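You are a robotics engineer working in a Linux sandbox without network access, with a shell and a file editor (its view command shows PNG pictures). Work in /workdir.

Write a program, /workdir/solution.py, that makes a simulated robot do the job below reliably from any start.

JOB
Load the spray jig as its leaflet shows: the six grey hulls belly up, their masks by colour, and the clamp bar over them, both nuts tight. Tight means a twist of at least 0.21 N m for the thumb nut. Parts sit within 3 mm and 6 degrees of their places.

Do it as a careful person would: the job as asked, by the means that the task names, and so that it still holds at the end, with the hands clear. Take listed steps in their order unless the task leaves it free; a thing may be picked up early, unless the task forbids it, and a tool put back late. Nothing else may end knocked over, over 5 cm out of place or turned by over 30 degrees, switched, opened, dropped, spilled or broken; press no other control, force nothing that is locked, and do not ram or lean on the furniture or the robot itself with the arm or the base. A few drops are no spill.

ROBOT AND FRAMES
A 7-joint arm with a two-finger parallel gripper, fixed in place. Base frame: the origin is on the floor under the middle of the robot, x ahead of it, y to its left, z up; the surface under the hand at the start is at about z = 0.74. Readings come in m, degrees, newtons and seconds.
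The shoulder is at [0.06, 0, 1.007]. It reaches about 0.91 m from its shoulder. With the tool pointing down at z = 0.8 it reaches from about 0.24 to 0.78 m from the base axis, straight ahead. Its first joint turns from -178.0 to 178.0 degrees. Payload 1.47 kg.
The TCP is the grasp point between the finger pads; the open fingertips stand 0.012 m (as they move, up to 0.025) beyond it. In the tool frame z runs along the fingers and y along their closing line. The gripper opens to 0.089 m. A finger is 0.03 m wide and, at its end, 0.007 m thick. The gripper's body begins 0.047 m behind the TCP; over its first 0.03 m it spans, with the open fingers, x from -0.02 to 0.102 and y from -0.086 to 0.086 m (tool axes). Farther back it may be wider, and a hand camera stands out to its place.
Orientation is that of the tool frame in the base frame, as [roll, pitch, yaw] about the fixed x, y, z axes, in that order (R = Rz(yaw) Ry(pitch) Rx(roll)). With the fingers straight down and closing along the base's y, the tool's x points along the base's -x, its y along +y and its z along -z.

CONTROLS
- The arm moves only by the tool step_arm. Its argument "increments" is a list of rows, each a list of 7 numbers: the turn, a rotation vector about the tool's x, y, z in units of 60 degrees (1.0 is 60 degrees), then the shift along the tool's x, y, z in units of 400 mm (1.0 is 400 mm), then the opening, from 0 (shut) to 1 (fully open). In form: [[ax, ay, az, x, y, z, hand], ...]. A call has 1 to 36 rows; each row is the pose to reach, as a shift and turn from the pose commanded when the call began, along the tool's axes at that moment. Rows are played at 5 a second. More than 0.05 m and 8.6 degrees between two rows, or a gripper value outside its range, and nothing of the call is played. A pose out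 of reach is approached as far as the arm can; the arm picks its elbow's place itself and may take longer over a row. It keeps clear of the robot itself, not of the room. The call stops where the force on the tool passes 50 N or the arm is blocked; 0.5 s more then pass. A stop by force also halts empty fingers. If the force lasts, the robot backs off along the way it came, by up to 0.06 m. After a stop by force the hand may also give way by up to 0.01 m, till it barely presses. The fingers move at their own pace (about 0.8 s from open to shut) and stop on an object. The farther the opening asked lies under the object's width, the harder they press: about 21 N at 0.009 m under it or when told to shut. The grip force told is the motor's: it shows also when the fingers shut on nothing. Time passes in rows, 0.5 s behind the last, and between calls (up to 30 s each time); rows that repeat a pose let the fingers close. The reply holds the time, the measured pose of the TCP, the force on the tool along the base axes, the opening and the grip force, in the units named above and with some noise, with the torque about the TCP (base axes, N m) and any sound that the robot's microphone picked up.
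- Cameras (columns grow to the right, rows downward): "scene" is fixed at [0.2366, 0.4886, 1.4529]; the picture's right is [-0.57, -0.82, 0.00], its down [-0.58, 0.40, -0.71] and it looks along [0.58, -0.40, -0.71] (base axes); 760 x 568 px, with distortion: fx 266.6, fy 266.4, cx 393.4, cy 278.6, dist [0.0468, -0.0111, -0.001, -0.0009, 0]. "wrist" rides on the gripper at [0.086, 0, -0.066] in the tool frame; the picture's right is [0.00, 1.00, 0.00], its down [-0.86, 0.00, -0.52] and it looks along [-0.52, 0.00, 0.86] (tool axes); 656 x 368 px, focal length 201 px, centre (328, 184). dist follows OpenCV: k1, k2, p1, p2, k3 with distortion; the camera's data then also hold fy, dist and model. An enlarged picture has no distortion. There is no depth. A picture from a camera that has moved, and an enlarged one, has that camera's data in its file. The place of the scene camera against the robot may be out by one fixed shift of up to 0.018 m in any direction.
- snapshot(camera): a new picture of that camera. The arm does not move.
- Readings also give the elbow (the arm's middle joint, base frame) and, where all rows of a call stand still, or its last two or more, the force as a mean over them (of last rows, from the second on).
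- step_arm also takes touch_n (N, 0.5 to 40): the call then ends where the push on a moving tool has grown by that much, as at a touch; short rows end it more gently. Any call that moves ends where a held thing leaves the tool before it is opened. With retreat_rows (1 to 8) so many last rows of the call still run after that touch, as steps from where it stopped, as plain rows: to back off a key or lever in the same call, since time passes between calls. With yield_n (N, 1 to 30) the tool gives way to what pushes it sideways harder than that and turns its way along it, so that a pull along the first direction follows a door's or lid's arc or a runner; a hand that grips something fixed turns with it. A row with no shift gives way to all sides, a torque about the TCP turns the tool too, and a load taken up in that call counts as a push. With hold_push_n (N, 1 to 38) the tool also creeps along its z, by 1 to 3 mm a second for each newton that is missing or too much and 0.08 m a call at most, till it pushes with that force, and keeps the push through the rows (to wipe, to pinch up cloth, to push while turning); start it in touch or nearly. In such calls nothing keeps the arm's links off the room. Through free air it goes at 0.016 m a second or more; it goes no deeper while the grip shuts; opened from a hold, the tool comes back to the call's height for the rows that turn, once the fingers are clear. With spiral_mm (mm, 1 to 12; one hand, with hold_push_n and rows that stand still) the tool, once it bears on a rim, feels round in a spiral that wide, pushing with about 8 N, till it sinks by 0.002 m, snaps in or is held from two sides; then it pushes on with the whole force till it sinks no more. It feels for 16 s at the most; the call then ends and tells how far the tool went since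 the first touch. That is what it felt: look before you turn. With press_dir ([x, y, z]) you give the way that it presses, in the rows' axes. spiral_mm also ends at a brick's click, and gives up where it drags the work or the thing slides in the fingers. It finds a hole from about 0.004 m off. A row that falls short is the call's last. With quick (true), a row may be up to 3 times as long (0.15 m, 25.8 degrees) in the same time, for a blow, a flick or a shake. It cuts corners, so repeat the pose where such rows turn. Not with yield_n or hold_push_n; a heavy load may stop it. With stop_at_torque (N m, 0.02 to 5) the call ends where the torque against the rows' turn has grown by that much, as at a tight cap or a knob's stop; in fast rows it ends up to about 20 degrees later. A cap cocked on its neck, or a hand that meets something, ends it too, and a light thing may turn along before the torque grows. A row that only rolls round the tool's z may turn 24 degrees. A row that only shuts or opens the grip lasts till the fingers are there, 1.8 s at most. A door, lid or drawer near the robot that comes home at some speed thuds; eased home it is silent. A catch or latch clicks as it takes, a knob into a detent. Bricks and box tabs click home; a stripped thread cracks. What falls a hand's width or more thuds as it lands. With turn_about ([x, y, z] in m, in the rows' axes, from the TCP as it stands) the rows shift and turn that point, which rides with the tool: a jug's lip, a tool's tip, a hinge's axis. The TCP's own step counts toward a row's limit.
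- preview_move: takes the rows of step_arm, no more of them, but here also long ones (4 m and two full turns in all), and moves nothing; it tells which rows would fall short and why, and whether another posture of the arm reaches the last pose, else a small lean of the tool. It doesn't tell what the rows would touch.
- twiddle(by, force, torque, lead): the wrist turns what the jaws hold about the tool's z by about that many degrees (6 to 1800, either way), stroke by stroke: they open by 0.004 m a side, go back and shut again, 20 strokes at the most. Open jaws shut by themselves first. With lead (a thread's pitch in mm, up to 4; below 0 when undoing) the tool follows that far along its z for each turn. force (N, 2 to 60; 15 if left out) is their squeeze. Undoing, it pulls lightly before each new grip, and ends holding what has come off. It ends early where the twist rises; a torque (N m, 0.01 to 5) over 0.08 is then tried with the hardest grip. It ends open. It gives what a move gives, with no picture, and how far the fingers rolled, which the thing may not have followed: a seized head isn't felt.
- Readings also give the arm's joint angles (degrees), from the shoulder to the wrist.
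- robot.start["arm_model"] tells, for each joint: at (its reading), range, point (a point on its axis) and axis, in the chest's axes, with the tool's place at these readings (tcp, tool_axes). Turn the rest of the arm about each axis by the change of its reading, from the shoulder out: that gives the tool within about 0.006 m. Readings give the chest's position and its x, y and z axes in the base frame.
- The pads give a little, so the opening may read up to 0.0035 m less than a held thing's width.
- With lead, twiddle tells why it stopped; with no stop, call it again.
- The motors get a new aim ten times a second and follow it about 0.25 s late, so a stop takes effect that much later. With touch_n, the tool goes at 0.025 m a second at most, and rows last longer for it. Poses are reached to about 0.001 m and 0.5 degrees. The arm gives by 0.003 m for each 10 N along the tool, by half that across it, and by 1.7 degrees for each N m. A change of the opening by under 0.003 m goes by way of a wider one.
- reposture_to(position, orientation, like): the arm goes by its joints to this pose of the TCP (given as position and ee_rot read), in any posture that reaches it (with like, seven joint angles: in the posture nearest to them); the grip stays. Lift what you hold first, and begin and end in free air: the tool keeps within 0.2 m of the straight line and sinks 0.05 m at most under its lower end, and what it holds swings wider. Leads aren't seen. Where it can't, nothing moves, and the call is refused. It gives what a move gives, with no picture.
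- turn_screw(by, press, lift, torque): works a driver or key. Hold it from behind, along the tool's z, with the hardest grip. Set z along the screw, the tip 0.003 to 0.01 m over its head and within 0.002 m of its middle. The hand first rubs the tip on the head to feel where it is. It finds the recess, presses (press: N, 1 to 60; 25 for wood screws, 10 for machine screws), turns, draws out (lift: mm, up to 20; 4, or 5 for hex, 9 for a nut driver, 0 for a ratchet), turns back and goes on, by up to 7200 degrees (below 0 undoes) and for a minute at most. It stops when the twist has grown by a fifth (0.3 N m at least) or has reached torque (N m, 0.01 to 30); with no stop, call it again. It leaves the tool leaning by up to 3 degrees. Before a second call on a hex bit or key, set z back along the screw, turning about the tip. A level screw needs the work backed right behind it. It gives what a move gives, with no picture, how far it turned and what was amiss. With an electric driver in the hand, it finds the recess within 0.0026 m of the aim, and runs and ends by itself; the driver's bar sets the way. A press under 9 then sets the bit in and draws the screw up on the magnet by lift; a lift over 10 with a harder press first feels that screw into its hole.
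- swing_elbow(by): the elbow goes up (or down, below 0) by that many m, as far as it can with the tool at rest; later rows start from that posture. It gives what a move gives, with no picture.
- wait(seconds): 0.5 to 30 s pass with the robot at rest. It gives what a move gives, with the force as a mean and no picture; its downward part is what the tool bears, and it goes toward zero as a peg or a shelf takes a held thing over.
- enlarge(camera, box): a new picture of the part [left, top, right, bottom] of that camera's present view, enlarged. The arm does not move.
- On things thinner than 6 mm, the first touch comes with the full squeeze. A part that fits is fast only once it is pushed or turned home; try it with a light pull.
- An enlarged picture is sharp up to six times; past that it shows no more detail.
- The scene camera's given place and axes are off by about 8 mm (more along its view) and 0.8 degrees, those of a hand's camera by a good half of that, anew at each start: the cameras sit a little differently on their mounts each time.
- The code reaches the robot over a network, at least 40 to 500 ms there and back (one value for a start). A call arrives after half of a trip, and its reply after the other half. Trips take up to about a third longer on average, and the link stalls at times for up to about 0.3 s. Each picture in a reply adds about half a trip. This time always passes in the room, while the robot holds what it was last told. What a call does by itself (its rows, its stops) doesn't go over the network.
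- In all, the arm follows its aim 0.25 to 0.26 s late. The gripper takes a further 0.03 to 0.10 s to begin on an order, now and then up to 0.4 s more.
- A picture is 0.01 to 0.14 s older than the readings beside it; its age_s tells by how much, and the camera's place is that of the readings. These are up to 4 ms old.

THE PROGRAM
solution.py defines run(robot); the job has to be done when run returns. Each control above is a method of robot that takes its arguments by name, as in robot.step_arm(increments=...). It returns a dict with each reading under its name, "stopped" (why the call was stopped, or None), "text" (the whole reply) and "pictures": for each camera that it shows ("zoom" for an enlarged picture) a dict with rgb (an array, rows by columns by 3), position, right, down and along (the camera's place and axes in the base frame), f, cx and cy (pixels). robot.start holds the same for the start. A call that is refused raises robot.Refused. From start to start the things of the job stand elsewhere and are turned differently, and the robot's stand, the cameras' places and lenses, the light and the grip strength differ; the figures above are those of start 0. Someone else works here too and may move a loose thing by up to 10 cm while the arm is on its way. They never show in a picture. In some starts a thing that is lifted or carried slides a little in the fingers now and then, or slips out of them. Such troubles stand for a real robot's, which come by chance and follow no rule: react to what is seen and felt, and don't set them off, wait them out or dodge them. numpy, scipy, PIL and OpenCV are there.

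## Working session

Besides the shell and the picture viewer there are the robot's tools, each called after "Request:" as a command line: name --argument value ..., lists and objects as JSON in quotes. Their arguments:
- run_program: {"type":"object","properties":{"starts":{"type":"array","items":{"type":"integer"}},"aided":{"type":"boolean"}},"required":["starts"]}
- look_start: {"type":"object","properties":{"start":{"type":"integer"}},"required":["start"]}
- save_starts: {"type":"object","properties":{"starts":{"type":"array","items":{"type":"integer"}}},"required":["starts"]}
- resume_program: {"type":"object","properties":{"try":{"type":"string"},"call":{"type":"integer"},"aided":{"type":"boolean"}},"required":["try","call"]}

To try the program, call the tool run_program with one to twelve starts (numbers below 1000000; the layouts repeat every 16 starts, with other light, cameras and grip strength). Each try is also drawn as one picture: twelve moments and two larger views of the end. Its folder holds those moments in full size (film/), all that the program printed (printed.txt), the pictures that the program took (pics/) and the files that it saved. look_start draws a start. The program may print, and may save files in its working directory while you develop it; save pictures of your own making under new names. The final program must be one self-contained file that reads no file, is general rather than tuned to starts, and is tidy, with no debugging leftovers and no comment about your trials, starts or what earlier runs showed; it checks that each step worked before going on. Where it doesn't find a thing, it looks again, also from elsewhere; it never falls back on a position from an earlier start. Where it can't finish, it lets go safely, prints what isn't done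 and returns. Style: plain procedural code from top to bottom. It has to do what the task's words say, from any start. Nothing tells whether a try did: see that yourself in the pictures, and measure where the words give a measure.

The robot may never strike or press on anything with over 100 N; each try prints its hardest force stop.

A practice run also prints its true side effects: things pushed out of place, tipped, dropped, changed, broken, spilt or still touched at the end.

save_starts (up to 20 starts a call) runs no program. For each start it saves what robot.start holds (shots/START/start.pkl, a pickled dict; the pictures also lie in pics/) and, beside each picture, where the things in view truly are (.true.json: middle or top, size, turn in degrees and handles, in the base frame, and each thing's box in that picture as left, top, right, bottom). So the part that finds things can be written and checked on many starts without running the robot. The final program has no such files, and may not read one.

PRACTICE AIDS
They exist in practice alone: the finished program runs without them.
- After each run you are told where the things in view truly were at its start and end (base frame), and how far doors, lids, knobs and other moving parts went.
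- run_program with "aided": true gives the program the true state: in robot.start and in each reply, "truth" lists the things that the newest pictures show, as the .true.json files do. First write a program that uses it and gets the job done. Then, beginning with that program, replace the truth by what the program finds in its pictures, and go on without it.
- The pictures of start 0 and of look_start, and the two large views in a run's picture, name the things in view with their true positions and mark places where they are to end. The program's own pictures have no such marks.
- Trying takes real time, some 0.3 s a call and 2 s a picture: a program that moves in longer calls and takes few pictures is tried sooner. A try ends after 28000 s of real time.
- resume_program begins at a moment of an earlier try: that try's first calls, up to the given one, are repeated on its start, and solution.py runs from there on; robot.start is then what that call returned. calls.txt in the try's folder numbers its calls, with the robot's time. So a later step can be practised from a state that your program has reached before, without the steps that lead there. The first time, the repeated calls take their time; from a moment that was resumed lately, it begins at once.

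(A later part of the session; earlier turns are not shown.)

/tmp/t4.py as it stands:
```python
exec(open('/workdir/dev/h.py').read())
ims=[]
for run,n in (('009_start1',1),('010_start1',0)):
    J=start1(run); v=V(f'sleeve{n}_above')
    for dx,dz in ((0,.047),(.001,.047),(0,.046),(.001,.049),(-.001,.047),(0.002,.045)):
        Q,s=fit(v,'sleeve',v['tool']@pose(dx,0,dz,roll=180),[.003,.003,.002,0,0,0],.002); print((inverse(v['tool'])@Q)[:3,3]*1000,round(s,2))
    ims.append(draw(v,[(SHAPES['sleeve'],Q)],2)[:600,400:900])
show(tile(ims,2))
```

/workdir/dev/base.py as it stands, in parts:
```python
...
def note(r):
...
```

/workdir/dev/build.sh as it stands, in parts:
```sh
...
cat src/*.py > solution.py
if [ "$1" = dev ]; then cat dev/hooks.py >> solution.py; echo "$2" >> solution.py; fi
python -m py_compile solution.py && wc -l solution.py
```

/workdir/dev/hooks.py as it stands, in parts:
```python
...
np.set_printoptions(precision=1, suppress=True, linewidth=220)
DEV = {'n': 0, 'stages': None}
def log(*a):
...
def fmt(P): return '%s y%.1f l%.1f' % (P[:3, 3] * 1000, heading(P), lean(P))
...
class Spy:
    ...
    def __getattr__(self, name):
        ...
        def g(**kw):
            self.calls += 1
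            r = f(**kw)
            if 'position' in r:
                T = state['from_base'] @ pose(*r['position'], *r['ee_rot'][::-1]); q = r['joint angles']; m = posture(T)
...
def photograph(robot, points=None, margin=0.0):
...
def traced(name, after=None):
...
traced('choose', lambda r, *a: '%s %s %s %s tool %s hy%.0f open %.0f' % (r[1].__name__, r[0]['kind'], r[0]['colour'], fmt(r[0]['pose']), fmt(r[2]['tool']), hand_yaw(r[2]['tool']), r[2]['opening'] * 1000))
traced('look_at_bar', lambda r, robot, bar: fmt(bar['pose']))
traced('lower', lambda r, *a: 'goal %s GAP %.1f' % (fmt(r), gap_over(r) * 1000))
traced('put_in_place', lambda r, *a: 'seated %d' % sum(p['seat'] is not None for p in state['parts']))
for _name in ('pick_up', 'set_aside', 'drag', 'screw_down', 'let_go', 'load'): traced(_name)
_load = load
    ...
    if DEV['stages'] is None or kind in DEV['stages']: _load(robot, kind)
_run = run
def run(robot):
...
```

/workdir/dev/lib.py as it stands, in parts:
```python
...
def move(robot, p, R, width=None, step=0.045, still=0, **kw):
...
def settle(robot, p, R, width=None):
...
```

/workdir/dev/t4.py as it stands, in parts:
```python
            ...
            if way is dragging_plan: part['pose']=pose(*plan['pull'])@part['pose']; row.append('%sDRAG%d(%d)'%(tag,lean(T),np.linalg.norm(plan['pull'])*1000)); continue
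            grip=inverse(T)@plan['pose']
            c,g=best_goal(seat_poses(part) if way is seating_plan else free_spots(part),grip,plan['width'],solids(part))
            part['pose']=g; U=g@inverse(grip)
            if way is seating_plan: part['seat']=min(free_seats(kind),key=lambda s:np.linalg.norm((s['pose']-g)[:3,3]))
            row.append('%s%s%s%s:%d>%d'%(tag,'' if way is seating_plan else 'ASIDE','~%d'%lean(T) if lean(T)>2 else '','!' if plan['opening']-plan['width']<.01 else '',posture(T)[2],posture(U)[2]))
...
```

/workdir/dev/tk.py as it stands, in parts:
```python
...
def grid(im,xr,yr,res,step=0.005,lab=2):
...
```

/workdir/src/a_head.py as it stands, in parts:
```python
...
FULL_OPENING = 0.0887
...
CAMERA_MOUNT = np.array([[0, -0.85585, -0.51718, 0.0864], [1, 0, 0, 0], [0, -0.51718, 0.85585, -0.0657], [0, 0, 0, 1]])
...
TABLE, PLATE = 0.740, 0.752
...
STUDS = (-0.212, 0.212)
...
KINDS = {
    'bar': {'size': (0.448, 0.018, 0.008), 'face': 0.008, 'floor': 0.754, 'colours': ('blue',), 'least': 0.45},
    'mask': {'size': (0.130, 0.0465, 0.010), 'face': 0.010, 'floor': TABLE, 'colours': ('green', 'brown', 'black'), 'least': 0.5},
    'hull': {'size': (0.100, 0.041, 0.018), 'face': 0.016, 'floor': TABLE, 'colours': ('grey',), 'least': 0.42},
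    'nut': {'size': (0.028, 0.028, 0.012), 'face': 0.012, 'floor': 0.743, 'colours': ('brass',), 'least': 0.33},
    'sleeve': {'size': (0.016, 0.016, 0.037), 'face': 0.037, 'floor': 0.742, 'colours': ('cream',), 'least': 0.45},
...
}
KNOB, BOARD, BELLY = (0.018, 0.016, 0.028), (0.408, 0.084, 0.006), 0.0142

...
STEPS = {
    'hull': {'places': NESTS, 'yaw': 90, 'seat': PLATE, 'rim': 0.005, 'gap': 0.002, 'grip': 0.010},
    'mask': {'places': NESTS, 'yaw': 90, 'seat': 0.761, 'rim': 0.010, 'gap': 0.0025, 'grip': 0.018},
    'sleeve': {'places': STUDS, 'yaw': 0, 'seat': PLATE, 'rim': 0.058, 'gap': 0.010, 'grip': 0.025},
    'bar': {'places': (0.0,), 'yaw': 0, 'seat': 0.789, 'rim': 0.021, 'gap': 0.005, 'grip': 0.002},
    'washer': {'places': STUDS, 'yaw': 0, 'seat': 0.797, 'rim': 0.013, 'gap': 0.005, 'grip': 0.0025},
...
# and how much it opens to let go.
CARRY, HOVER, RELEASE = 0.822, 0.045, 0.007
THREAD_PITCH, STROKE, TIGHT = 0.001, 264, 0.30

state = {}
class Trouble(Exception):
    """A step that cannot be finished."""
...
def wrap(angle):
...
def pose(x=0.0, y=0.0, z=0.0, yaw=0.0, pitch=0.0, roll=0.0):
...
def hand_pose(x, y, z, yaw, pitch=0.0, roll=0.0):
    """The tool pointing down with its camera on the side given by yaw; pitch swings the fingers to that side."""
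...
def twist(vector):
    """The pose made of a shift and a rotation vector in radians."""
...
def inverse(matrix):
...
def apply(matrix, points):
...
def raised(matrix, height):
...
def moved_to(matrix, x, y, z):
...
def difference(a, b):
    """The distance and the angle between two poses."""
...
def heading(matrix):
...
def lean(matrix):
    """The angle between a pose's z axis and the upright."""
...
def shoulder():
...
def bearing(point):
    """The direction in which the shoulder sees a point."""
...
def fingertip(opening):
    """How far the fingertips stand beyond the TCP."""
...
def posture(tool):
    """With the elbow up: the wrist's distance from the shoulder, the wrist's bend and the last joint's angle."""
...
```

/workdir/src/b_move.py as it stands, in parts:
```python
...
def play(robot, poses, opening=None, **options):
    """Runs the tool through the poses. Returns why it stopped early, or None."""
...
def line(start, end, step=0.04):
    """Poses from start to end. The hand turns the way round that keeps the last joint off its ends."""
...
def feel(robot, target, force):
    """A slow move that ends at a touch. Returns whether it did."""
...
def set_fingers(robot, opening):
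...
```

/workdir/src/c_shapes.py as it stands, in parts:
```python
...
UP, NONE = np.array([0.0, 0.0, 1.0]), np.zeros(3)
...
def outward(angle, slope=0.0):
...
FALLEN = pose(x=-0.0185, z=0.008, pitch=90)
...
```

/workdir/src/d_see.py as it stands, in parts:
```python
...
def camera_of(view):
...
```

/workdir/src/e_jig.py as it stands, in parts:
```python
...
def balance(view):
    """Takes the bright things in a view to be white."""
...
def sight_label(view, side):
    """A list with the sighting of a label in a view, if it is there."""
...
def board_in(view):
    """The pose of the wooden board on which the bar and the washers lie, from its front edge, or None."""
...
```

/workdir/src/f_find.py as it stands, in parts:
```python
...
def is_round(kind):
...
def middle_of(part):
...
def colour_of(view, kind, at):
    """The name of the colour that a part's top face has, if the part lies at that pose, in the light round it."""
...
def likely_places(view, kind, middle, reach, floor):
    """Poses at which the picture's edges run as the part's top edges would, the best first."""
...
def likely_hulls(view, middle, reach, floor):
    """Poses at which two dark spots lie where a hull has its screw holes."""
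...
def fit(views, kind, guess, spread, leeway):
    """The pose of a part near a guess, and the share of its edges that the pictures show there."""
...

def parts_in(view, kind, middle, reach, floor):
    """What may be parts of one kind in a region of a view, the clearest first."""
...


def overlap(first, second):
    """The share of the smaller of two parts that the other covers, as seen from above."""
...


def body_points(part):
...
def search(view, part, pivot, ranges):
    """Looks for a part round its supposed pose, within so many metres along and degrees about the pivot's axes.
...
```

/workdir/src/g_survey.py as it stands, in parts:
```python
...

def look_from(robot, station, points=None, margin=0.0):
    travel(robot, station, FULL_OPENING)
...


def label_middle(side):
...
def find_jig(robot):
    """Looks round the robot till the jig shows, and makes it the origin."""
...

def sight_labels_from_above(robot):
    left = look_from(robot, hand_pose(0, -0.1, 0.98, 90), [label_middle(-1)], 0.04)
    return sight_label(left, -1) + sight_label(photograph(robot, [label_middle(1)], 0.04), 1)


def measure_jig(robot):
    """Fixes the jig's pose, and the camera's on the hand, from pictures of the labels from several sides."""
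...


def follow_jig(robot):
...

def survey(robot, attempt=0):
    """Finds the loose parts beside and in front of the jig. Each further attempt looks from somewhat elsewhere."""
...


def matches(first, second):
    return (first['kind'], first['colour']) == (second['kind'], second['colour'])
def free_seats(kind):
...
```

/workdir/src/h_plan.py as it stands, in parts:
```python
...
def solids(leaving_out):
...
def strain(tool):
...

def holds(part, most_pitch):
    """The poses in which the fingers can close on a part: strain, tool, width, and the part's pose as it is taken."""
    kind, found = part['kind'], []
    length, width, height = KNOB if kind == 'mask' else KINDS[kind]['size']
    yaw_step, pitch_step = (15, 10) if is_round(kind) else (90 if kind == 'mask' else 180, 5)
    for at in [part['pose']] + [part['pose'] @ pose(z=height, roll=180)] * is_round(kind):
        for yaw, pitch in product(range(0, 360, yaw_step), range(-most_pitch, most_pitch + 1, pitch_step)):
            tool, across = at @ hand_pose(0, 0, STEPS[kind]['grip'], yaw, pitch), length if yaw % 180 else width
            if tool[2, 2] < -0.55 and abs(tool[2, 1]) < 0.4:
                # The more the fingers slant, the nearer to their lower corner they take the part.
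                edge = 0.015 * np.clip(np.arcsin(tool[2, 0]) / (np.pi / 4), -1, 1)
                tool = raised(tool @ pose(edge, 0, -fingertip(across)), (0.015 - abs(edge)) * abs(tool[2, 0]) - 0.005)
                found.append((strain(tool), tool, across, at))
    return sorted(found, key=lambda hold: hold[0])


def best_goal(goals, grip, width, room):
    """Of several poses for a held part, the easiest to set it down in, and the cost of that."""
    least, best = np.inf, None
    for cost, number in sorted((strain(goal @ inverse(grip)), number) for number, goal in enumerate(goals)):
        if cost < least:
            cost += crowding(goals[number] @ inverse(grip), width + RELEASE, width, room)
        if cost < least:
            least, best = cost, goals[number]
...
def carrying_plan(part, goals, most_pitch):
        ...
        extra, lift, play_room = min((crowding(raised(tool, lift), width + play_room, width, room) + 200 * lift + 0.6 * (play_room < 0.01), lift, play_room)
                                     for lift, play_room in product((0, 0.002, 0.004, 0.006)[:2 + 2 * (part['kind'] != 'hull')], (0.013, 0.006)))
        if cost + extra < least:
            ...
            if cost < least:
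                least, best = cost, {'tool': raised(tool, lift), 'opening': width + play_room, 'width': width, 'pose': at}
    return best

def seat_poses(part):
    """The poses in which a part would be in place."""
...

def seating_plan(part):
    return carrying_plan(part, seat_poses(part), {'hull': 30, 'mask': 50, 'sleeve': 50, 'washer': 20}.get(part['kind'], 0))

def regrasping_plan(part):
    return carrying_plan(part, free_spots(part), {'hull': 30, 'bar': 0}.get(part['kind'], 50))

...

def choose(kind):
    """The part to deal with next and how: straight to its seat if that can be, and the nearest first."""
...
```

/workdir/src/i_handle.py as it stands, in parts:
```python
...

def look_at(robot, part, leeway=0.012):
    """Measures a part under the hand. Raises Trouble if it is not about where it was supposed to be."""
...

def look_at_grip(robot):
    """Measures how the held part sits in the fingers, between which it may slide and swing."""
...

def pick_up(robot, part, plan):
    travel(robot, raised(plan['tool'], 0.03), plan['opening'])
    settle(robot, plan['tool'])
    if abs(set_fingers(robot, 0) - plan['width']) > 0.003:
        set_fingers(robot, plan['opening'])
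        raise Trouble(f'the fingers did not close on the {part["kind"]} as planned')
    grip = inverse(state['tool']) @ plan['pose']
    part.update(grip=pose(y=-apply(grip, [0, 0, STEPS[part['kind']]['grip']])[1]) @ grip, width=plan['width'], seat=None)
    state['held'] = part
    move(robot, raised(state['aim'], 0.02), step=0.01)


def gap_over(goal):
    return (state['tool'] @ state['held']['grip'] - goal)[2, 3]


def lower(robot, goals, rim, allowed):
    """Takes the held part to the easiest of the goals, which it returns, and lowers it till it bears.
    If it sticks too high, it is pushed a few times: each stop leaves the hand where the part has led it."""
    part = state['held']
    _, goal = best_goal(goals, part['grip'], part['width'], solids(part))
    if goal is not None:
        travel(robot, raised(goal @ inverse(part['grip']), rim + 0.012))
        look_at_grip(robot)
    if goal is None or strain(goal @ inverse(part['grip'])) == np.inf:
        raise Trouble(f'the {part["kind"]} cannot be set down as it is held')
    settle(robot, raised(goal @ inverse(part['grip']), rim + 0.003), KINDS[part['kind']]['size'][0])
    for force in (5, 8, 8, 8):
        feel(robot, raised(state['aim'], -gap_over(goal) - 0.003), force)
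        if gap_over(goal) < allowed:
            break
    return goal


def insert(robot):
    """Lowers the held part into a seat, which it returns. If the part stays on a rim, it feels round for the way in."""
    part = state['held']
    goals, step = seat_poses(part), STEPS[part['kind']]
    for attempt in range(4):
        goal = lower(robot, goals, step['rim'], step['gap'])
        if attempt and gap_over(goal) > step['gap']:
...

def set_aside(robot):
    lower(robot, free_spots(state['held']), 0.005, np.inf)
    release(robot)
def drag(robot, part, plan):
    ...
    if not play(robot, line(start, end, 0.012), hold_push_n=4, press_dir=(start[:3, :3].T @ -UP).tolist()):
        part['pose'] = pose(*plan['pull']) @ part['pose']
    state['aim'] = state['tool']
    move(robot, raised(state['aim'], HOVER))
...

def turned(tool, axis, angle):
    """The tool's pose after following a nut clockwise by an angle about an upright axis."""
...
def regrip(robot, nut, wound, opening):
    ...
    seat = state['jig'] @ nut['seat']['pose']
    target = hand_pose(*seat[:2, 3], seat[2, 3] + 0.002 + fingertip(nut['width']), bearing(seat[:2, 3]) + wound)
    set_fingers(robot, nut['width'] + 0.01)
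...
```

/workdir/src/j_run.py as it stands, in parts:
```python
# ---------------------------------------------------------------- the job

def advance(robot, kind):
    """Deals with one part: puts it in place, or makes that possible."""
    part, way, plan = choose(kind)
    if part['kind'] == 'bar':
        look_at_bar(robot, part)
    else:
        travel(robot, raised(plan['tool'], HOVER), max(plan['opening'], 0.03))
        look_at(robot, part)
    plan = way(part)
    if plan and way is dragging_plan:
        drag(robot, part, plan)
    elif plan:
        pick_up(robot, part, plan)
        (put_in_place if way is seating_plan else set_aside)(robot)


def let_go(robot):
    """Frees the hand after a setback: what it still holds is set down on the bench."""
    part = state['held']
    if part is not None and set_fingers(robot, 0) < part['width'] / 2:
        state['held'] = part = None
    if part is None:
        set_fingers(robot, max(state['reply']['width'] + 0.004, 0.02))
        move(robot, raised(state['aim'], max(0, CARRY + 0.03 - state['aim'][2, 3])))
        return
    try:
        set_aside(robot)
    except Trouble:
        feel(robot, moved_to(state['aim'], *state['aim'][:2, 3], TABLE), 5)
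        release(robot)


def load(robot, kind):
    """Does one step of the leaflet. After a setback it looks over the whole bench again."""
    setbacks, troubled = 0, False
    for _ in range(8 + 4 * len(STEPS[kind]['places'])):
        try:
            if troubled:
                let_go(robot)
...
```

```bash
cd /workdir && cat > dev/sub.py <<'EOF'
def sub(p,a,b):
    s=open(p).read(); assert s.count(a)==1,(p,a,s.count(a)); open(p,'w').write(s.replace(a,b))
def between(p,a,b,new):
    s=open(p).read(); i=s.index(a); j=s.index(b,i) if b else len(s); open(p,'w').write(s[:i]+new+s[j:])
EOF
python - <<'EOF'
exec(open('dev/sub.py').read())
sub('src/a_head.py',"THREAD_PITCH, STROKE, TIGHT = 0.001, 264, 0.30","""
# Half of the wrist's stroke on a nut, and the twists to tighten it with: the lesser ones are for a grip that slips.
HALF_STROKE, TWISTS = 132, (0.30, 0.30, 0.30, 0.27, 0.27, 0.24)""")
sub('src/a_head.py',"CARRY, HOVER, RELEASE = 0.822, 0.045, 0.007\n\n","CARRY, HOVER, RELEASE = 0.822, 0.045, 0.007\n\n")
sub('src/a_head.py',"'rim': 0.058, 'gap': 0.010","'rim': 0.058, 'gap': 0.005")

# ---- finding
between('src/f_find.py','def parts_in(','def overlap(','''def fit_askew(view, kind, guess):
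    """As fit, for a part that may lean or lie on top of something: the best of fits from several heights and tilts."""
    middle = middle_of({'kind': kind, 'pose': guess})
    ray = camera_of(view)[:3, 3] - middle
    spread = [0.004, 0.004, 0.004, 0.15, 0.15, 0.1 * (not is_round(kind))]
    starts = [pose(*middle + share * ray, 0, pitch, roll) @ pose(*-middle) @ guess
              for share, pitch, roll in product((0, -0.07, 0.07), (0, -18, 18), (0, -18, 18))]
    best, _ = max((fit([view], kind, start, spread, 0.003) for start in starts), key=lambda result: result[1])
    return fit([view], kind, best, spread, 0.002)


def parts_in(view, kind, middle, reach, askew):
    """What may be parts of one kind in a region of a view. If they may lie askew, several heights and tilts are tried."""
    found = []
    for floor in (0.743, 0.757, 0.772, 0.787) if askew else [KINDS[kind]['floor']]:
        for guess in likely_hulls(view, middle, reach, floor) if kind == 'hull' else likely_places(view, kind, middle, reach, floor):
            colour = colour_of(view, kind, guess)
            if colour in KINDS[kind]['colours']:
                spread = [0.005, 0.005, 0.008, 0, 0, 0] if is_round(kind) else [0.005, 0.005, 0.0005, 0, 0, 0.1]
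                at, support = fit([view], kind, guess, np.add(spread, askew * np.array([0, 0, 0.005, 0.1, 0.1, 0])), 0.002 if kind == 'hull' else 0.004)
                found.append({'kind': kind, 'colour': colour, 'pose': at, 'support': support, 'seat': None, 'eye': camera_of(view)[:3, 3]})
    distinct = []
    for part in sorted(found, key=lambda part: -part['support']):
        if all(part['colour'] != other['colour'] or overlap(part, other) < 0.6 for other in distinct):
            distinct.append(part)
    for part in distinct[:10] if askew and kind != 'bar' else []:
        part['pose'], part['support'] = fit_askew(view, kind, part['pose'])
    return [part for part in distinct if part['support'] > KINDS[kind]['least']]


''')

# ---- survey
between('src/g_survey.py','def sight_labels_from_above(','def measure_jig(','''def sight_labels_from_above(robot):
    left = look_from(robot, OVER_JIG, [label_middle(-1)], 0.04)
    return sight_label(left, -1) + sight_label(photograph(robot, [label_middle(1)], 0.04), 1)


''')
sub('src/g_survey.py','''def look_from(''','''OVER_JIG = hand_pose(0, -0.06, 0.98, 90, 15)

# From where the bench is looked over, and the middle and reach of the region seen. The last one is the jig.
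REGIONS = ((hand_pose(0.28, 0.017, 0.97, 0, 22), (0.34, 0.02), (0.13, 0.26)),
           (hand_pose(0, -0.13, 0.97, 90), (0, -0.15), (0.27, 0.09)),
           (hand_pose(-0.28, 0.017, 0.97, 180, 22), (-0.34, 0.02), (0.13, 0.26)),
           (OVER_JIG, (0, 0), (0.25, 0.08)))


def corners(middle, reach):
    return [(*np.add(middle, np.multiply(reach, signs)), z) for signs in product((-1, 1), repeat=2) for z in (TABLE, 0.77)]


def look_from(''')
between('src/g_survey.py','def survey(','def matches(','''def survey(robot, sought=None, attempt=0):
    """Finds the loose parts. Those of a sought kind may have been dropped, so they are also looked for askew and on the jig.
    Each further attempt looks from somewhat elsewhere."""
    shift, found = pose(*0.025 * min(attempt, 1) * outward(140 * attempt)), []
    for station, middle, reach in REGIONS if sought else REGIONS[:-1]:
        view = look_from(robot, shift @ station, corners(middle, reach), 0.01)
        if station is not OVER_JIG:
            balance(view)
            found += [part for kind in KINDS for part in parts_in(view, kind, middle, reach, False)]
            state['board'] = board_in(view) if state['board'] is None and middle[0] == 0 else state['board']
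        found += [part for kind in KINDS if kind.split()[-1] == sought for part in parts_in(view, kind, middle, reach, True)]
    admit(found, sought)


def admit(found, sought):
    """Keeps the clearest finds, as many as the leaflet calls for. One that a close look has not borne out counts for less."""
    state['parts'] = [part for part in state['parts'] if part['seat'] is not None]
    room = solids(None)
    for part in found:
        ray = part['eye'] - part['pose'][:3, 3]
        while part['pose'][2, 3] < TABLE - 0.001 or (is_round(part['kind']) and clearance([part['pose'][:3, 3] + 0.001 * UP], room) <= 0):
            part['pose'] = pose(*0.001 * ray / ray[2]) @ part['pose']
        part['support'] -= KINDS[part['kind']]['least'] + 0.15 * sum(np.linalg.norm(middle_of(part) - spot) < 0.02 for spot in state['doubts'])
        if part['kind'] == 'fallen sleeve':
            part.update(kind='sleeve', pose=part['pose'] @ FALLEN)
    for part in sorted(found, key=lambda part: (list(KINDS).index(part['kind']), -part['support'])):
        wanted = sum(matches(seat, part) for seat in state['seats']) - sum(matches(other, part) for other in state['parts'])
        rivals = [other for other in state['parts'] if matches(other, part) or sought not in (part['kind'], other['kind'])]
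        if wanted and all(overlap(part, other) < (0.6 if part['kind'] == sought else 0.25) for other in rivals):
            state['parts'].append(part)


''')

# ---- planning
between('src/h_plan.py','def holds(','def best_goal(','''def holds(part, most_pitch):
    """The poses in which the fingers can close on a part: strain, tool, width, and the part's pose as it is taken.
    A flat part is not taken with the camera so low that it would see it edge-on."""
    kind, poses, found = part['kind'], [part['pose']], []
    length, width, height = KNOB if kind == 'mask' else KINDS[kind]['size']
    yaw_step, pitch_step = (15, 10) if is_round(kind) else (90 if kind == 'mask' else 180, 5)
    if is_round(kind):
        level = poses[0] @ pose(yaw=np.degrees(np.arctan2(poses[0][2, 1], poses[0][2, 0])) * (lean(poses[0]) > 5))
        poses = [level, level @ pose(z=height, roll=180)]
    sides = [(at, pose(z=STEPS[kind]['grip'], yaw=yaw), length if yaw % 180 else width) for at in poses for yaw in range(0, 360, yaw_step)]
    sides += [(poses[0], pose(z=height / 2, pitch=90) @ pose(yaw=yaw), height) for yaw in (90, 270) if kind == 'sleeve']
    for (at, side, across), pitch in product(sides, range(-most_pitch if kind == 'sleeve' else -min(most_pitch, 20), most_pitch + 1, pitch_step)):
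        tool = at @ side @ hand_pose(0, 0, 0, 0, pitch)
        if tool[2, 2] < -0.55 and abs(tool[2, 1]) < 0.5:
            # The more the fingers slant, the nearer to their lower corner they take the part. Upright, they may take it off their middle.
            edge = 0.015 * np.clip(np.arcsin(tool[2, 0]) / (np.pi / 4), -1, 1)
            tool = raised(tool @ pose(edge, 0, -fingertip(across)), (0.015 - abs(edge)) * abs(tool[2, 0]) - 0.005)
            offsets = (0, -0.009, 0.009) if most_pitch and abs(edge) < 0.003 else (0,)
            found += [(strain(tool) + 80 * abs(offset), tool @ pose(offset), across, at) for offset in offsets]
    return sorted(found, key=lambda hold: hold[0])


''')
sub('src/h_plan.py',"[:2 + 2 * (part['kind'] != 'hull')]","[:3 if part['kind'] in ('hull', 'washer') else 4]")
sub('src/h_plan.py',"'width': width, 'pose': at}","'width': width, 'pose': at, 'lift': lift}")
between('src/h_plan.py','def seat_poses(','def seating_plan(','''def seat_for(part):
    """A small part goes to the nearest seat. The nests are filled from the far end, so that little is carried over full ones."""
    seats = [seat for seat in free_seats(part['kind']) if matches(seat, part)]
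    return (min if is_round(part['kind']) else max)(seats, key=lambda seat: abs(seat['pose'][0, 3] - middle_of(part)[0]))


def poses_in(seat):
    turns = range(0, 360, 15 if is_round(seat['kind']) else 360 if seat['kind'] == 'hull' else 180)
    return [state['jig'] @ seat['pose'] @ pose(yaw=turn) for turn in turns]


def free_spots(part):
    """Poses in which a part can be set aside: the bar's on its board, the others' on bare bench within easy reach."""
    if part['kind'] == 'bar':
        return [] if state['board'] is None else [state['board'] @ pose(0, 0.027, 0.014, turn) for turn in (0, 180)]
    room, spots = solids(part), []
    turns = [pose(yaw=turn) for turn in (range(-90, 91, 45) if part['kind'] == 'hull' else range(0, 360, 45))]
    if part['kind'] == 'sleeve':
        turns += [pose(yaw=turn) @ FALLEN @ pose(yaw=spin) for turn in (-90, 90) for spin in (0, 180)]
    for x, y in grid((0, -0.04), (0.39, 0.15), 0, 0.03).reshape(-1, 3)[:, :2]:
        distance = np.hypot(*(x, y) - shoulder()[:2])
        for turn in turns if 0.33 < distance < 0.6 else []:
            spot = pose(x, y, TABLE, bearing((x, y))) @ turn
            points = body_points({**part, 'pose': spot})
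            gap = clearance(points, room)
            if gap > 0.012 and points[:, 1].min() > -0.225:
                spots.append((distance - 10 * min(gap, 0.03), spot))
    return [spot for _, spot in sorted(spots, key=lambda spot: spot[0])[:60]]


''')
sub('src/h_plan.py',"carrying_plan(part, seat_poses(part), {","carrying_plan(part, poses_in(seat_for(part)), {")
sub('src/h_plan.py',"{'hull': 30, 'bar': 0}.get","{'hull': 30, 'bar': 0, 'sleeve': 90}.get")
between('src/h_plan.py','def choose(',None,'''def looking_plan(part):
    """For a part that has been seen only from afar: a pose over which to see it better."""
    room = solids(part)
    for cost, tool, _, _ in [] if part.get('measured') else holds(part, 50):
        if cost + crowding(raised(tool, HOVER), 0.03, 0.03, room) < np.inf:
            return {'tool': tool, 'opening': 0.03}
    return None


def choose(kind):
    """The part to deal with next, and how. What lies loose on the jig comes first, then what can go straight to its seat."""
    loose = [part for part in state['parts'] if part['seat'] is None]
    loose.sort(key=lambda part: -abs(middle_of(part)[0]) if is_round(kind) else np.linalg.norm(middle_of(part) - shoulder()))
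    due = [part for part in loose if part['kind'] == kind]
    due = [part for part in due if np.all(np.abs(middle_of(part)[:2]) < (0.24, 0.085))] or due
    if not due:
        raise Trouble(f'no loose {kind} was found')
    in_the_way = [part for part in loose if part is not due[0] and np.linalg.norm(middle_of(part) - middle_of(due[0])) < 0.12]
    for way, part in [*product((seating_plan, regrasping_plan, dragging_plan, looking_plan), due), *product([regrasping_plan], in_the_way)]:
        plan = way(part)
        if plan:
            return part, way, plan
    raise Trouble(f'no {kind} can be reached')


''')

# ---- handling
between('src/i_handle.py','def look_at(','def look_at_grip(','''def look_at(robot, part, leeway):
    """Measures a part under the hand. Raises Trouble if it is not about where it was supposed to be."""
    kind = part['kind']
    if kind == 'bar':
        at, support = look_at_bar(robot, part)
    else:
        view = photograph(robot, body_points(part), leeway)
        ranges = (0.006, 0, 0, 12 * (lean(part['pose']) > 45)) if is_round(kind) else (0, 0, 0, 1000 * leeway)
        at, support = search(view, part, pose(*middle_of(part)), (leeway, leeway, *ranges))
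        for guess in [at, part['pose']] if support < KINDS[kind]['least'] + 0.2 else []:
            askew, better = fit_askew(view, kind, guess)
            at, support = (askew, better) if better > support + 0.03 else (at, support)
    if support < KINDS[kind]['least']:
        state['doubts'].append(middle_of(part))
        raise Trouble(f'a {kind} is not where it was thought to be')
    part.update(pose=at, measured=True)


def look_at_bar(robot, bar):
    """The bar's pose from a picture of each end."""
    at, views = bar['pose'], []
    for end in sorted(apply(at, [(stud, 0, 0.008) for stud in STUDS]), key=lambda end: abs(end[0] - state['aim'][0, 3])):
        side = np.sign(end[0] - at[0, 3])
        views.append(look_from(robot, hand_pose(end[0] - 0.05 * side, end[1], 0.875, 90 - 90 * side), [end], 0.03))
    for leeway in (0.012, 0.006, 0.002):
        at, support = fit(views, 'bar', at, [0.005, 0.005, 0.008, 0, 0.03, 0.02], leeway)
    return at, support


''')
between('src/i_handle.py','def pick_up(','def set_aside(','''def pick_up(robot, part, plan):
    travel(robot, raised(plan['tool'], 0.03), plan['opening'])
    settle(robot, plan['tool'])
    if part['kind'] == 'washer' and plan['lift']:
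        feel(robot, raised(state['aim'], -plan['lift']), 3)
    if abs(set_fingers(robot, 0) - plan['width']) > 0.003:
        set_fingers(robot, plan['opening'])
        raise Trouble(f'the fingers did not close on the {part["kind"]} as planned')
    # The pads centre and straighten the part, so only an error along them stays.
    error = (inverse(plan['tool']) @ state['tool'])[:3, 3] * [1, 0, 1]
    part.update(grip=inverse(plan['tool'] @ pose(*error)) @ plan['pose'], width=plan['width'])
    state['held'] = part
    move(robot, raised(state['aim'], 0.02), step=0.01)


def gap_over(goal):
    return (state['tool'] @ state['held']['grip'] - goal)[2, 3]


def lower(robot, goals, rim):
    """Takes the held part to the easiest of the goals, which it returns, and lowers it till it bears."""
    part = state['held']
    _, goal = best_goal(goals, part['grip'], part['width'], solids(part))
    if goal is not None:
        travel(robot, raised(goal @ inverse(part['grip']), rim + 0.012))
        look_at_grip(robot)
    if goal is None or strain(goal @ inverse(part['grip'])) == np.inf:
        raise Trouble(f'the {part["kind"]} cannot be set down as it is held')
    settle(robot, raised(goal @ inverse(part['grip']), rim + 0.003), KINDS[part['kind']]['size'][0])
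    feel(robot, raised(goal @ inverse(part['grip']), -0.003), 5)
    if state['reply']['width'] < part['width'] / 2:
        raise Trouble(f'the {part["kind"]} has slipped out of the fingers')
    return goal


def insert(robot, seat):
    """Lowers the held part into a seat. If it stays on a rim, it feels round for the way in, more widely each time."""
    goals, step = poses_in(seat), STEPS[seat['kind']]
    for spiral in (1, 2, 3):
        goal = lower(robot, goals, step['rim'])
        if gap_over(goal) > step['gap']:
            play(robot, [state['aim']] * 2, hold_push_n=8, spiral_mm=spiral, press_dir=(state['aim'][:3, :3].T @ -UP).tolist())
            state['aim'] = state['tool']
        if gap_over(goal) < step['gap']:
            return
        goals = [goal]
    raise Trouble(f'a {seat["kind"]} would not go into its place')


def release(robot):
    part, state['held'] = state['held'], None
    part.update(pose=state['tool'] @ part['grip'], measured=False)
    set_fingers(robot, part['width'] + RELEASE)
    play(robot, [raised(state['aim'], 0.012)])
    move(robot, raised(state['aim'], HOVER - 0.012), step=0.02)


def note_seat(part):
    """Counts a part as in place if it has been measured there. A nut need only sit on its stud."""
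    for seat in free_seats(part['kind']):
        at = inverse(state['jig'] @ seat['pose']) @ part['pose']
        turn = 0 if is_round(part['kind']) else abs(wrap(heading(at))) if part['kind'] == 'hull' else abs(wrap(2 * heading(at))) / 2
        off = np.linalg.norm(at[:3, 3] * [1, 1, 0.2 if part['kind'] == 'nut' else 1])
        if matches(seat, part) and off < 0.0025 and turn < 4 and lean(at) < (10 if is_round(part['kind']) else 4):
            part['seat'] = seat


def put_in_place(robot):
    part = state['held']
    seat = seat_for(part)
    insert(robot, seat)
    if part['kind'] == 'nut':
        stroke(robot)
    release(robot)
    part['pose'] = min(poses_in(seat), key=lambda at: difference(at, part['pose'])[1])
    look_at(robot, part, 0.005)
    note_seat(part)


''')
sub('src/i_handle.py',"0.005, np.inf)","0.005)")
sub('src/i_handle.py',"        part['pose'] = pose(*plan['pull']) @ part['pose']\n","        part.update(pose=pose(*plan['pull']) @ part['pose'], measured=False)\n")
between('src/i_handle.py','def turned(',None,'''def roll(robot, angle, **options):
    """Turns the hand about its own axis till the last joint is at that angle."""
    turn = angle - posture(state['aim'])[2]
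    count = int(abs(turn) / 22) + 1
    return play(robot, [state['aim'] @ pose(yaw=turn * step / count) for step in range(1, count + 1)], **options)


def stroke(robot):
    """Turns the nut in the fingers clockwise as far as the wrist goes, with a light push that makes the thread take."""
    roll(robot, HALF_STROKE, hold_push_n=3, stop_at_torque=0.12)
    state['aim'] = state['tool']


def nut_height(robot, nut):
    """How far a nut on its stud is from its seat."""
    seat = state['jig'] @ nut['seat']['pose']
    nut['pose'] = raised(seat, 0.003)
    nut['pose'], support = search(photograph(robot, body_points(nut), 0.008), nut, seat, (0.001, 0.001, 0.005, 0, 0, 0))
    if support < KINDS['nut']['least']:
        nut['seat'] = None
        raise Trouble('a nut is no longer on its stud')
    return (nut['pose'] - seat)[2, 3]


def screw_down(robot, nut):
    """Runs a nut down its stud in long strokes, then tightens it with the hardest grip till the wrist feels the twist."""
    x, y, z = apply(state['jig'], nut['seat']['pose'][:3, 3])
    start = hand_pose(x, y, z + 0.003 + fingertip(nut['width']), bearing((x, y)) + HALF_STROKE)
    opening, twists, reached = nut['width'] + 0.012, list(TWISTS), False
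    move(robot, raised(state['aim'], max(0, start[2, 3] + HOVER - state['aim'][2, 3])))
    travel(robot, raised(start, 0.02), opening)
    for _ in range(24):
        height = nut_height(robot, nut)
        nut['tight'] = reached and height < 0.0015
        if nut['tight'] or not twists:
            break
        roll(robot, -HALF_STROKE)
        settle(robot, raised(start, height))
        set_fingers(robot, nut['width'] - 0.004)
        if height > 0.0018:
            stroke(robot)
        else:
            reached = 'rose to the torque' in (note(robot.twiddle(by=1080, force=15, torque=twists.pop(0), lead=1))['stopped'] or '')
            state['aim'] = state['tool']
        set_fingers(robot, opening)
    move(robot, raised(state['aim'], HOVER))
    if not nut['tight']:
        raise Trouble('a nut would not get tight')


''')
sub('src/i_handle.py',"part.update(grip=inverse(plan['tool'] @ pose(*error)) @ plan['pose'], width=plan['width'])","part.update(grip=inverse(plan['tool'] @ pose(*error)) @ plan['pose'], width=plan['width'])")
s=open('src/i_handle.py').read().replace("nut['width']","NUT").replace("opening, twists, reached = NUT + 0.012","opening, twists, reached = NUT + 0.012"); open('src/i_handle.py','w').write(s)
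sub('src/a_head.py',"KNOB, BOARD, BELLY = (0.018, 0.016, 0.028), (0.408, 0.084, 0.006), 0.0142","KNOB, BOARD, BELLY, NUT = (0.018, 0.016, 0.028), (0.408, 0.084, 0.006), 0.0142, KINDS['nut']['size'][0]")

open('src/j_run.py','w').write('''# ---------------------------------------------------------------- the job

def slack_nuts():
    return [part for part in state['parts'] if part['kind'] == 'nut' and part['seat'] is not None and not part.get('tight')]


def step_due():
    """The first of the leaflet's steps that is not finished, or None."""
    return next((kind for kind in STEPS if free_seats(kind)), 'nut' if slack_nuts() else None)


def advance(robot, kind):
    """Deals with one part: puts it in place, or makes that possible."""
    if kind == 'nut' and slack_nuts():
        screw_down(robot, slack_nuts()[0])
        return
    part, way, plan = choose(kind)
    if part['kind'] != 'bar':
        travel(robot, raised(plan['tool'], HOVER), max(plan['opening'], 0.03))
    look_at(robot, part, 0.012)
    note_seat(part)
    plan = way(part) if part['seat'] is None else None
    if plan and way is dragging_plan:
        drag(robot, part, plan)
    elif plan:
        pick_up(robot, part, plan)
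        (put_in_place if way is seating_plan else set_aside)(robot)


def check_step(robot, kind):
    """Looks at the jig after a step. Hulls and masks that do not show in their nests are taken up again."""
    follow_jig(robot)
    if kind in ('hull', 'mask'):
        view = photograph(robot, corners(*REGIONS[-1][1:]))
        for part in state['parts']:
            if part['kind'] == kind and fit([view], kind, part['pose'], [0.001, 0.001, 0.001, 0, 0, 0.01], 0.002)[1] < KINDS[kind]['least']:
                part.update(seat=None, measured=False)


def let_go(robot):
    """Frees the hand after a setback and lifts it clear. What it still holds is set down on the bench."""
    part = state['held']
    if part is not None and set_fingers(robot, 0) > part['width'] / 2:
        try:
            set_aside(robot)
        except Trouble:
            feel(robot, moved_to(state['aim'], *state['aim'][:2, 3], TABLE), 5)
    state['held'] = None
    set_fingers(robot, max(state['reply']['width'] + 0.004, 0.02))
    play(robot, line(state['aim'], raised(state['aim'], max(0.01, CARRY + 0.05 - state['aim'][2, 3])), 0.02))


def load_jig(robot):
    """Works through the leaflet. After a setback it looks over the whole bench again; it gives up when nothing helps."""
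    setbacks, idle, troubled = 0, 0, False
    while step_due() and setbacks < 7 and idle < 16:
        kind = step_due()
        left, idle = len(free_seats(kind)), idle + 1
        try:
            if troubled:
                follow_jig(robot)
                survey(robot, kind, setbacks - 1)
            troubled = False
            advance(robot, kind)
            if step_due() != kind:
                check_step(robot, kind)
        except Trouble as trouble:
            print(f'Setback: {trouble}.')
            let_go(robot)
            setbacks, troubled = setbacks + 1, True
        if len(free_seats(kind)) < left:
            setbacks, idle = 0, 0


def run(robot):
    state.update(from_base=np.eye(4), jig=np.eye(4), mount=CAMERA_MOUNT, offsets=[], white=np.float32([180, 180, 180]),
                 focal=robot.start['pictures']['wrist']['f'], opening=FULL_OPENING, held=None, board=None, parts=[], seats=[], doubts=[])
    note(robot.start)
    state['aim'] = state['tool']
    try:
        find_jig(robot)
        if not measure_jig(robot) and not measure_jig(robot):
            raise Trouble('the labels of the jig could not be measured')
        state['seats'] = read_leaflet(robot)
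        survey(robot)
        load_jig(robot)
    except (Trouble, robot.Refused) as trouble:
        print(f'Stopped: {trouble}.')
        let_go(robot)
    if not state['seats']:
        print('Not done: nothing has been loaded.')
    elif step_due():
        missing = [f'{len(free_seats(kind))} x {kind} not in place' for kind in STEPS if free_seats(kind)]
        print('Not done: ' + ', '.join(missing + ['a nut not tight'] * len(slack_nuts())) + '.')
    else:
        print('The jig is loaded and both nuts are tight.')
''')

# ---- hooks
h='dev/hooks.py'
sub(h,"traced('look_at_bar', lambda r, robot, bar: fmt(bar['pose']))","traced('look_at', lambda r, robot, part, *a: '%s %s' % (part['kind'], fmt(part['pose'])))\ntraced('look_at_bar', lambda r, *a: 's%.2f' % r[1])\ntraced('nut_height', lambda r, *a: 'H %.2f' % (r * 1000))\ntraced('check_step', lambda r, *a: 'seated %d' % sum(p['seat'] is not None for p in state['parts']))")
between(h,"for _name in ('pick_up'","_run = run","""for _name in ('pick_up', 'set_aside', 'drag', 'screw_down', 'let_go'): traced(_name)
_read = read_leaflet
def read_leaflet(robot):
    seats = _read(robot)
    return seats
_due = step_due
def step_due():
    if DEV['stages'] is None: return _due()
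    return next((kind for kind in DEV['stages'] if free_seats(kind)), 'nut' if slack_nuts() and DEV.get('screw', True) else None)
_advance = advance
def advance(robot, kind):
    if not DEV.get('screw', True):
        for p in slack_nuts(): p['tight'] = True
        if not free_seats(kind): return
    _advance(robot, kind)
RNG = np.random.default_rng()
_travel = travel
def travel(robot, target, opening=None):
    held = state['held']
    if held is not None and difference(state['aim'], target)[0] > 0.05 and RNG.random() < DEV.get('drop', {}).get(held['kind'], 0): DEV['armed'] = held
    _travel(robot, target, opening)
""")
sub(h,"            r = f(**kw)\n","""            held = DEV.pop('armed', None) if name == 'step_arm' else None
            if held is not None:
                rows = kw['increments']; k = RNG.integers(0, len(rows)); rows = (rows + rows[-1:] * 3)[:min(k + 4, 36)]
                kw['increments'] = [row[:6] + [(held['width'] + 0.012) / FULL_OPENING if i >= k else row[6]] for i, row in enumerate(rows)]
                log('FORCED DROP', held['kind'], 'row', k, 'at', (state['aim'] @ pose(*np.array(rows[min(k, len(rows) - 1)][3:6]) * 0.4))[:3, 3] * 1000)
            r = f(**kw)
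            if held is not None: r['stopped'] = 'forced drop of ' + held['kind']
""")
sub(h,"DEV = {'n': 0, 'stages': None}","DEV = {'n': 0, 'stages': None}")
sub('dev/t4.py',"best_goal(seat_poses(part) if","seat=seat_for(part); c,g=best_goal(poses_in(seat) if".replace("seat=seat_for(part); c,g=",""))
sub('dev/t4.py',"            c,g=best_goal(","            seat=seat_for(part); c,g=best_goal(")
sub('dev/t4.py',"part['seat']=min(free_seats(kind),key=lambda s:np.linalg.norm((s['pose']-g)[:3,3]))","part['seat']=seat")
sub('dev/t4.py',"            grip=inverse(T)","            if way is looking_plan: part['measured']=True; row.append(tag+'LOOK'); continue\n            grip=inverse(T)")
EOF
dev/build.sh dev; for s in "100 101 102" "103 106 107" "108 109" "110 111"; do python dev/t4.py $s & done; wait
```

```text
1410 solution.py
110 14s/2.4 h:129>-28 h:117>-21 h:110>-15 h:104>-7 h:110>0 hDRAG9(150) h:102>7 m:28>0 m:49>-7 m:50>7 m:50>-28 m~15:-43>99 m~40:-71>128 s:6>-1 s:-5>-2 b:75>78 w:-12>-76 w:-21>57 n:-5>-1 n:-4>-2
100 16s/3.8 h~4:146>-14 h:127>-9 h:121>-3 h:115>3 hDRAG20(192) h:128>10 hDRAG40(268) h:146>17 m:54>10 m:50>3 m:59>17 m:60>-16 m~20:-52>113 m~35:-49>124 s:-5>7 s:-2>-6 b:-89>-89 w:-3>68 w:4>-67 n:-3>7 n:2>-6
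103 18s/2.9 h:-82>-21 h:-65>-15 h:122>-8 h:107>-1 hASIDE~25:-86>-120 h:89>5 hDRAG30(215) h~5:146>10 m:39>5 m:50>-1 m:51>11 m:59>-21 m~20:-48>109 mDRAG45(271) m:42>-15 s:26>2 s:-6>3 b:83>84 w:-11>63 w:-3>-72 n:1>2 n:-2>3
108 23s/3.6 h:35>-12 h:21>-5 h:118>2 h:132>9 hASIDE~4:-67>-97 h:90>17 hDRAG30(210) h:133>23 m:48>17 m:51>9 m:60>23 m:62>-12 m:68>2 m~20:147>57 s:0>-3 s:0>-1 b:-81>-83 w:13>-61 w:4>71 n:38>-1 nASIDE~9:-3>0 n:0>-3
101 16s/2.4 h:138>-12 h:138>-5 h:130>2 h:100>9 hASIDE~10:-61>103 h:-90>17 hDRAG30(206) h:125>23 m:49>17 m:47>9 m:60>23 m:62>-12 m:61>2 m~15:144>63 s:-14>-1 s:15>-3 b:-77>-83 w:17>-61 w:8>71 n:5>-1 n:-1>-3
111 21s/4.0 h:122>-31 h:126>-24 h:119>-16 h:121>-7 hASIDE:-60>-90 h:89>0 hDRAG9(86) h:112>9 m:30>0 m:35>-7 m:43>9 m:44>-31 m:52>-16 m~20:117>43 s:-3>-6 s:5>1 b:72>77 w:-29>53 w:-19>-73 n:0>-6 n:-6>1
106 22s/3.4 h:-30>-12 h:122>-5 h:111>2 h:125>9 hASIDE~10:-63>103 h:-90>17 hDRAG30(212) h:113>23 m:48>17 m:56>9 m:60>23 m:63>-12 m:69>2 mDRAG9(151) m:63>-5 s:0>-1 s:0>-3 b:-78>-83 w:16>-61 w:7>71 n:-4>-1 nASIDE~9:-4>10 n:0>-3
109 22s/3.7 h~5:-5>145 h:143>-20 h:125>-11 h:119>-1 h:123>8 hDRAG9(91) h:-36>18 m:26>8 m:21>-1 m:54>-28 m:30>18 m:52>-11 m!:53>-20 s:-7>-4 s:-1>-4 b:79>83 w~20:-1>-41 w~10:-11>44 nASIDE~9:2>-10 n:0>-4 nASIDE~9:9>0 n:0>-4
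102 21s/3.0 h:-5>-25 h:130>-18 h:126>-9 h:129>-1 hASIDE:-81>90 h:-90>7 hDRAG9(98) h:119>16 m:28>7 m:45>-1 m:48>16 m:51>-25 m:53>-9 m~5:55>-21 s:-5>-7 s~10:-2>-1 b:82>84 w:-3>-67 w:-14>58 nASIDE~9:1>-10 n:0>-7 nASIDE~9:9>0 n:0>-1
107 16s/3.0 h:-3>-34 h:133>-27 h:126>-18 h:123>-9 h:118>0 hDRAG9(109) h:122>10 m:16>0 m:31>-9 m:41>10 m:56>71 m:-38>55 m~10:143>48 s:-4>3 s~39:29>-144 b:65>76 w:-35>50 w~10:-16>-56 nASIDE~9:-9>-10 n:0>3 nASIDE~19:-4>0 n:0>5
```

```bash
cd /workdir; ls; ls src dev runs; wc -l src/* solution.py; cat dev/build.sh
```

```text
__pycache__
allstarts.txt
dev
m_scene.png
m_wrist.png
pics
runs
shots
solution.py
src
src_v1
start0
v.png
v1.png
v2.png
dev:
base.py
build.sh
cal1.py
e1.py
e2.py
e3.py
g1.py
g2.py
g3.py
g4.py
g5.py
h.py
hooks.py
lay.py
lg.sh
lib.py
mont.py
nutexp.py
sub.py
surveys.pkl
t1.py
t2.py
t3.py
t4.py
t5.py
t6.py
tk.py
vv.py
w1.py
w2.py
w3.py

runs:
002_start1
003_start1
004_start1
005_start1
006_start0
006_start1000
006_start11
006_start13
006_start17
006_start2
006_start3
006_start33
006_start5
006_start54321
006_start6
006_start8
007_start1
008_start1
009_start1
010_start1
010_start4
010_start7
010_start9
011_start100
011_start101
011_start102
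011_start103
011_start104
011_start105
011_start106
011_start107
011_start108
011_start109
011_start110
011_start111
012_start100
012_start104
012_start107
012_start110
013_start100
013_start101
013_start103
013_start106

src:
a_head.py
b_move.py
c_shapes.py
d_see.py
e_jig.py
f_find.py
g_survey.py
h_plan.py
i_handle.py
j_run.py
   162 src/a_head.py
   105 src/b_move.py
    95 src/c_shapes.py
   119 src/d_see.py
    95 src/e_jig.py
   142 src/f_find.py
   121 src/g_survey.py
   184 src/h_plan.py
   193 src/i_handle.py
    96 src/j_run.py
  1410 solution.py
  2722 total
#!/bin/bash
# build.sh [dev [extra python line]]
cd /workdir
cat src/*.py > solution.py
if [ "$1" = dev ]; then cat dev/hooks.py >> solution.py; echo "$2" >> solution.py; fi
python -m py_compile solution.py && wc -l solution.py
```

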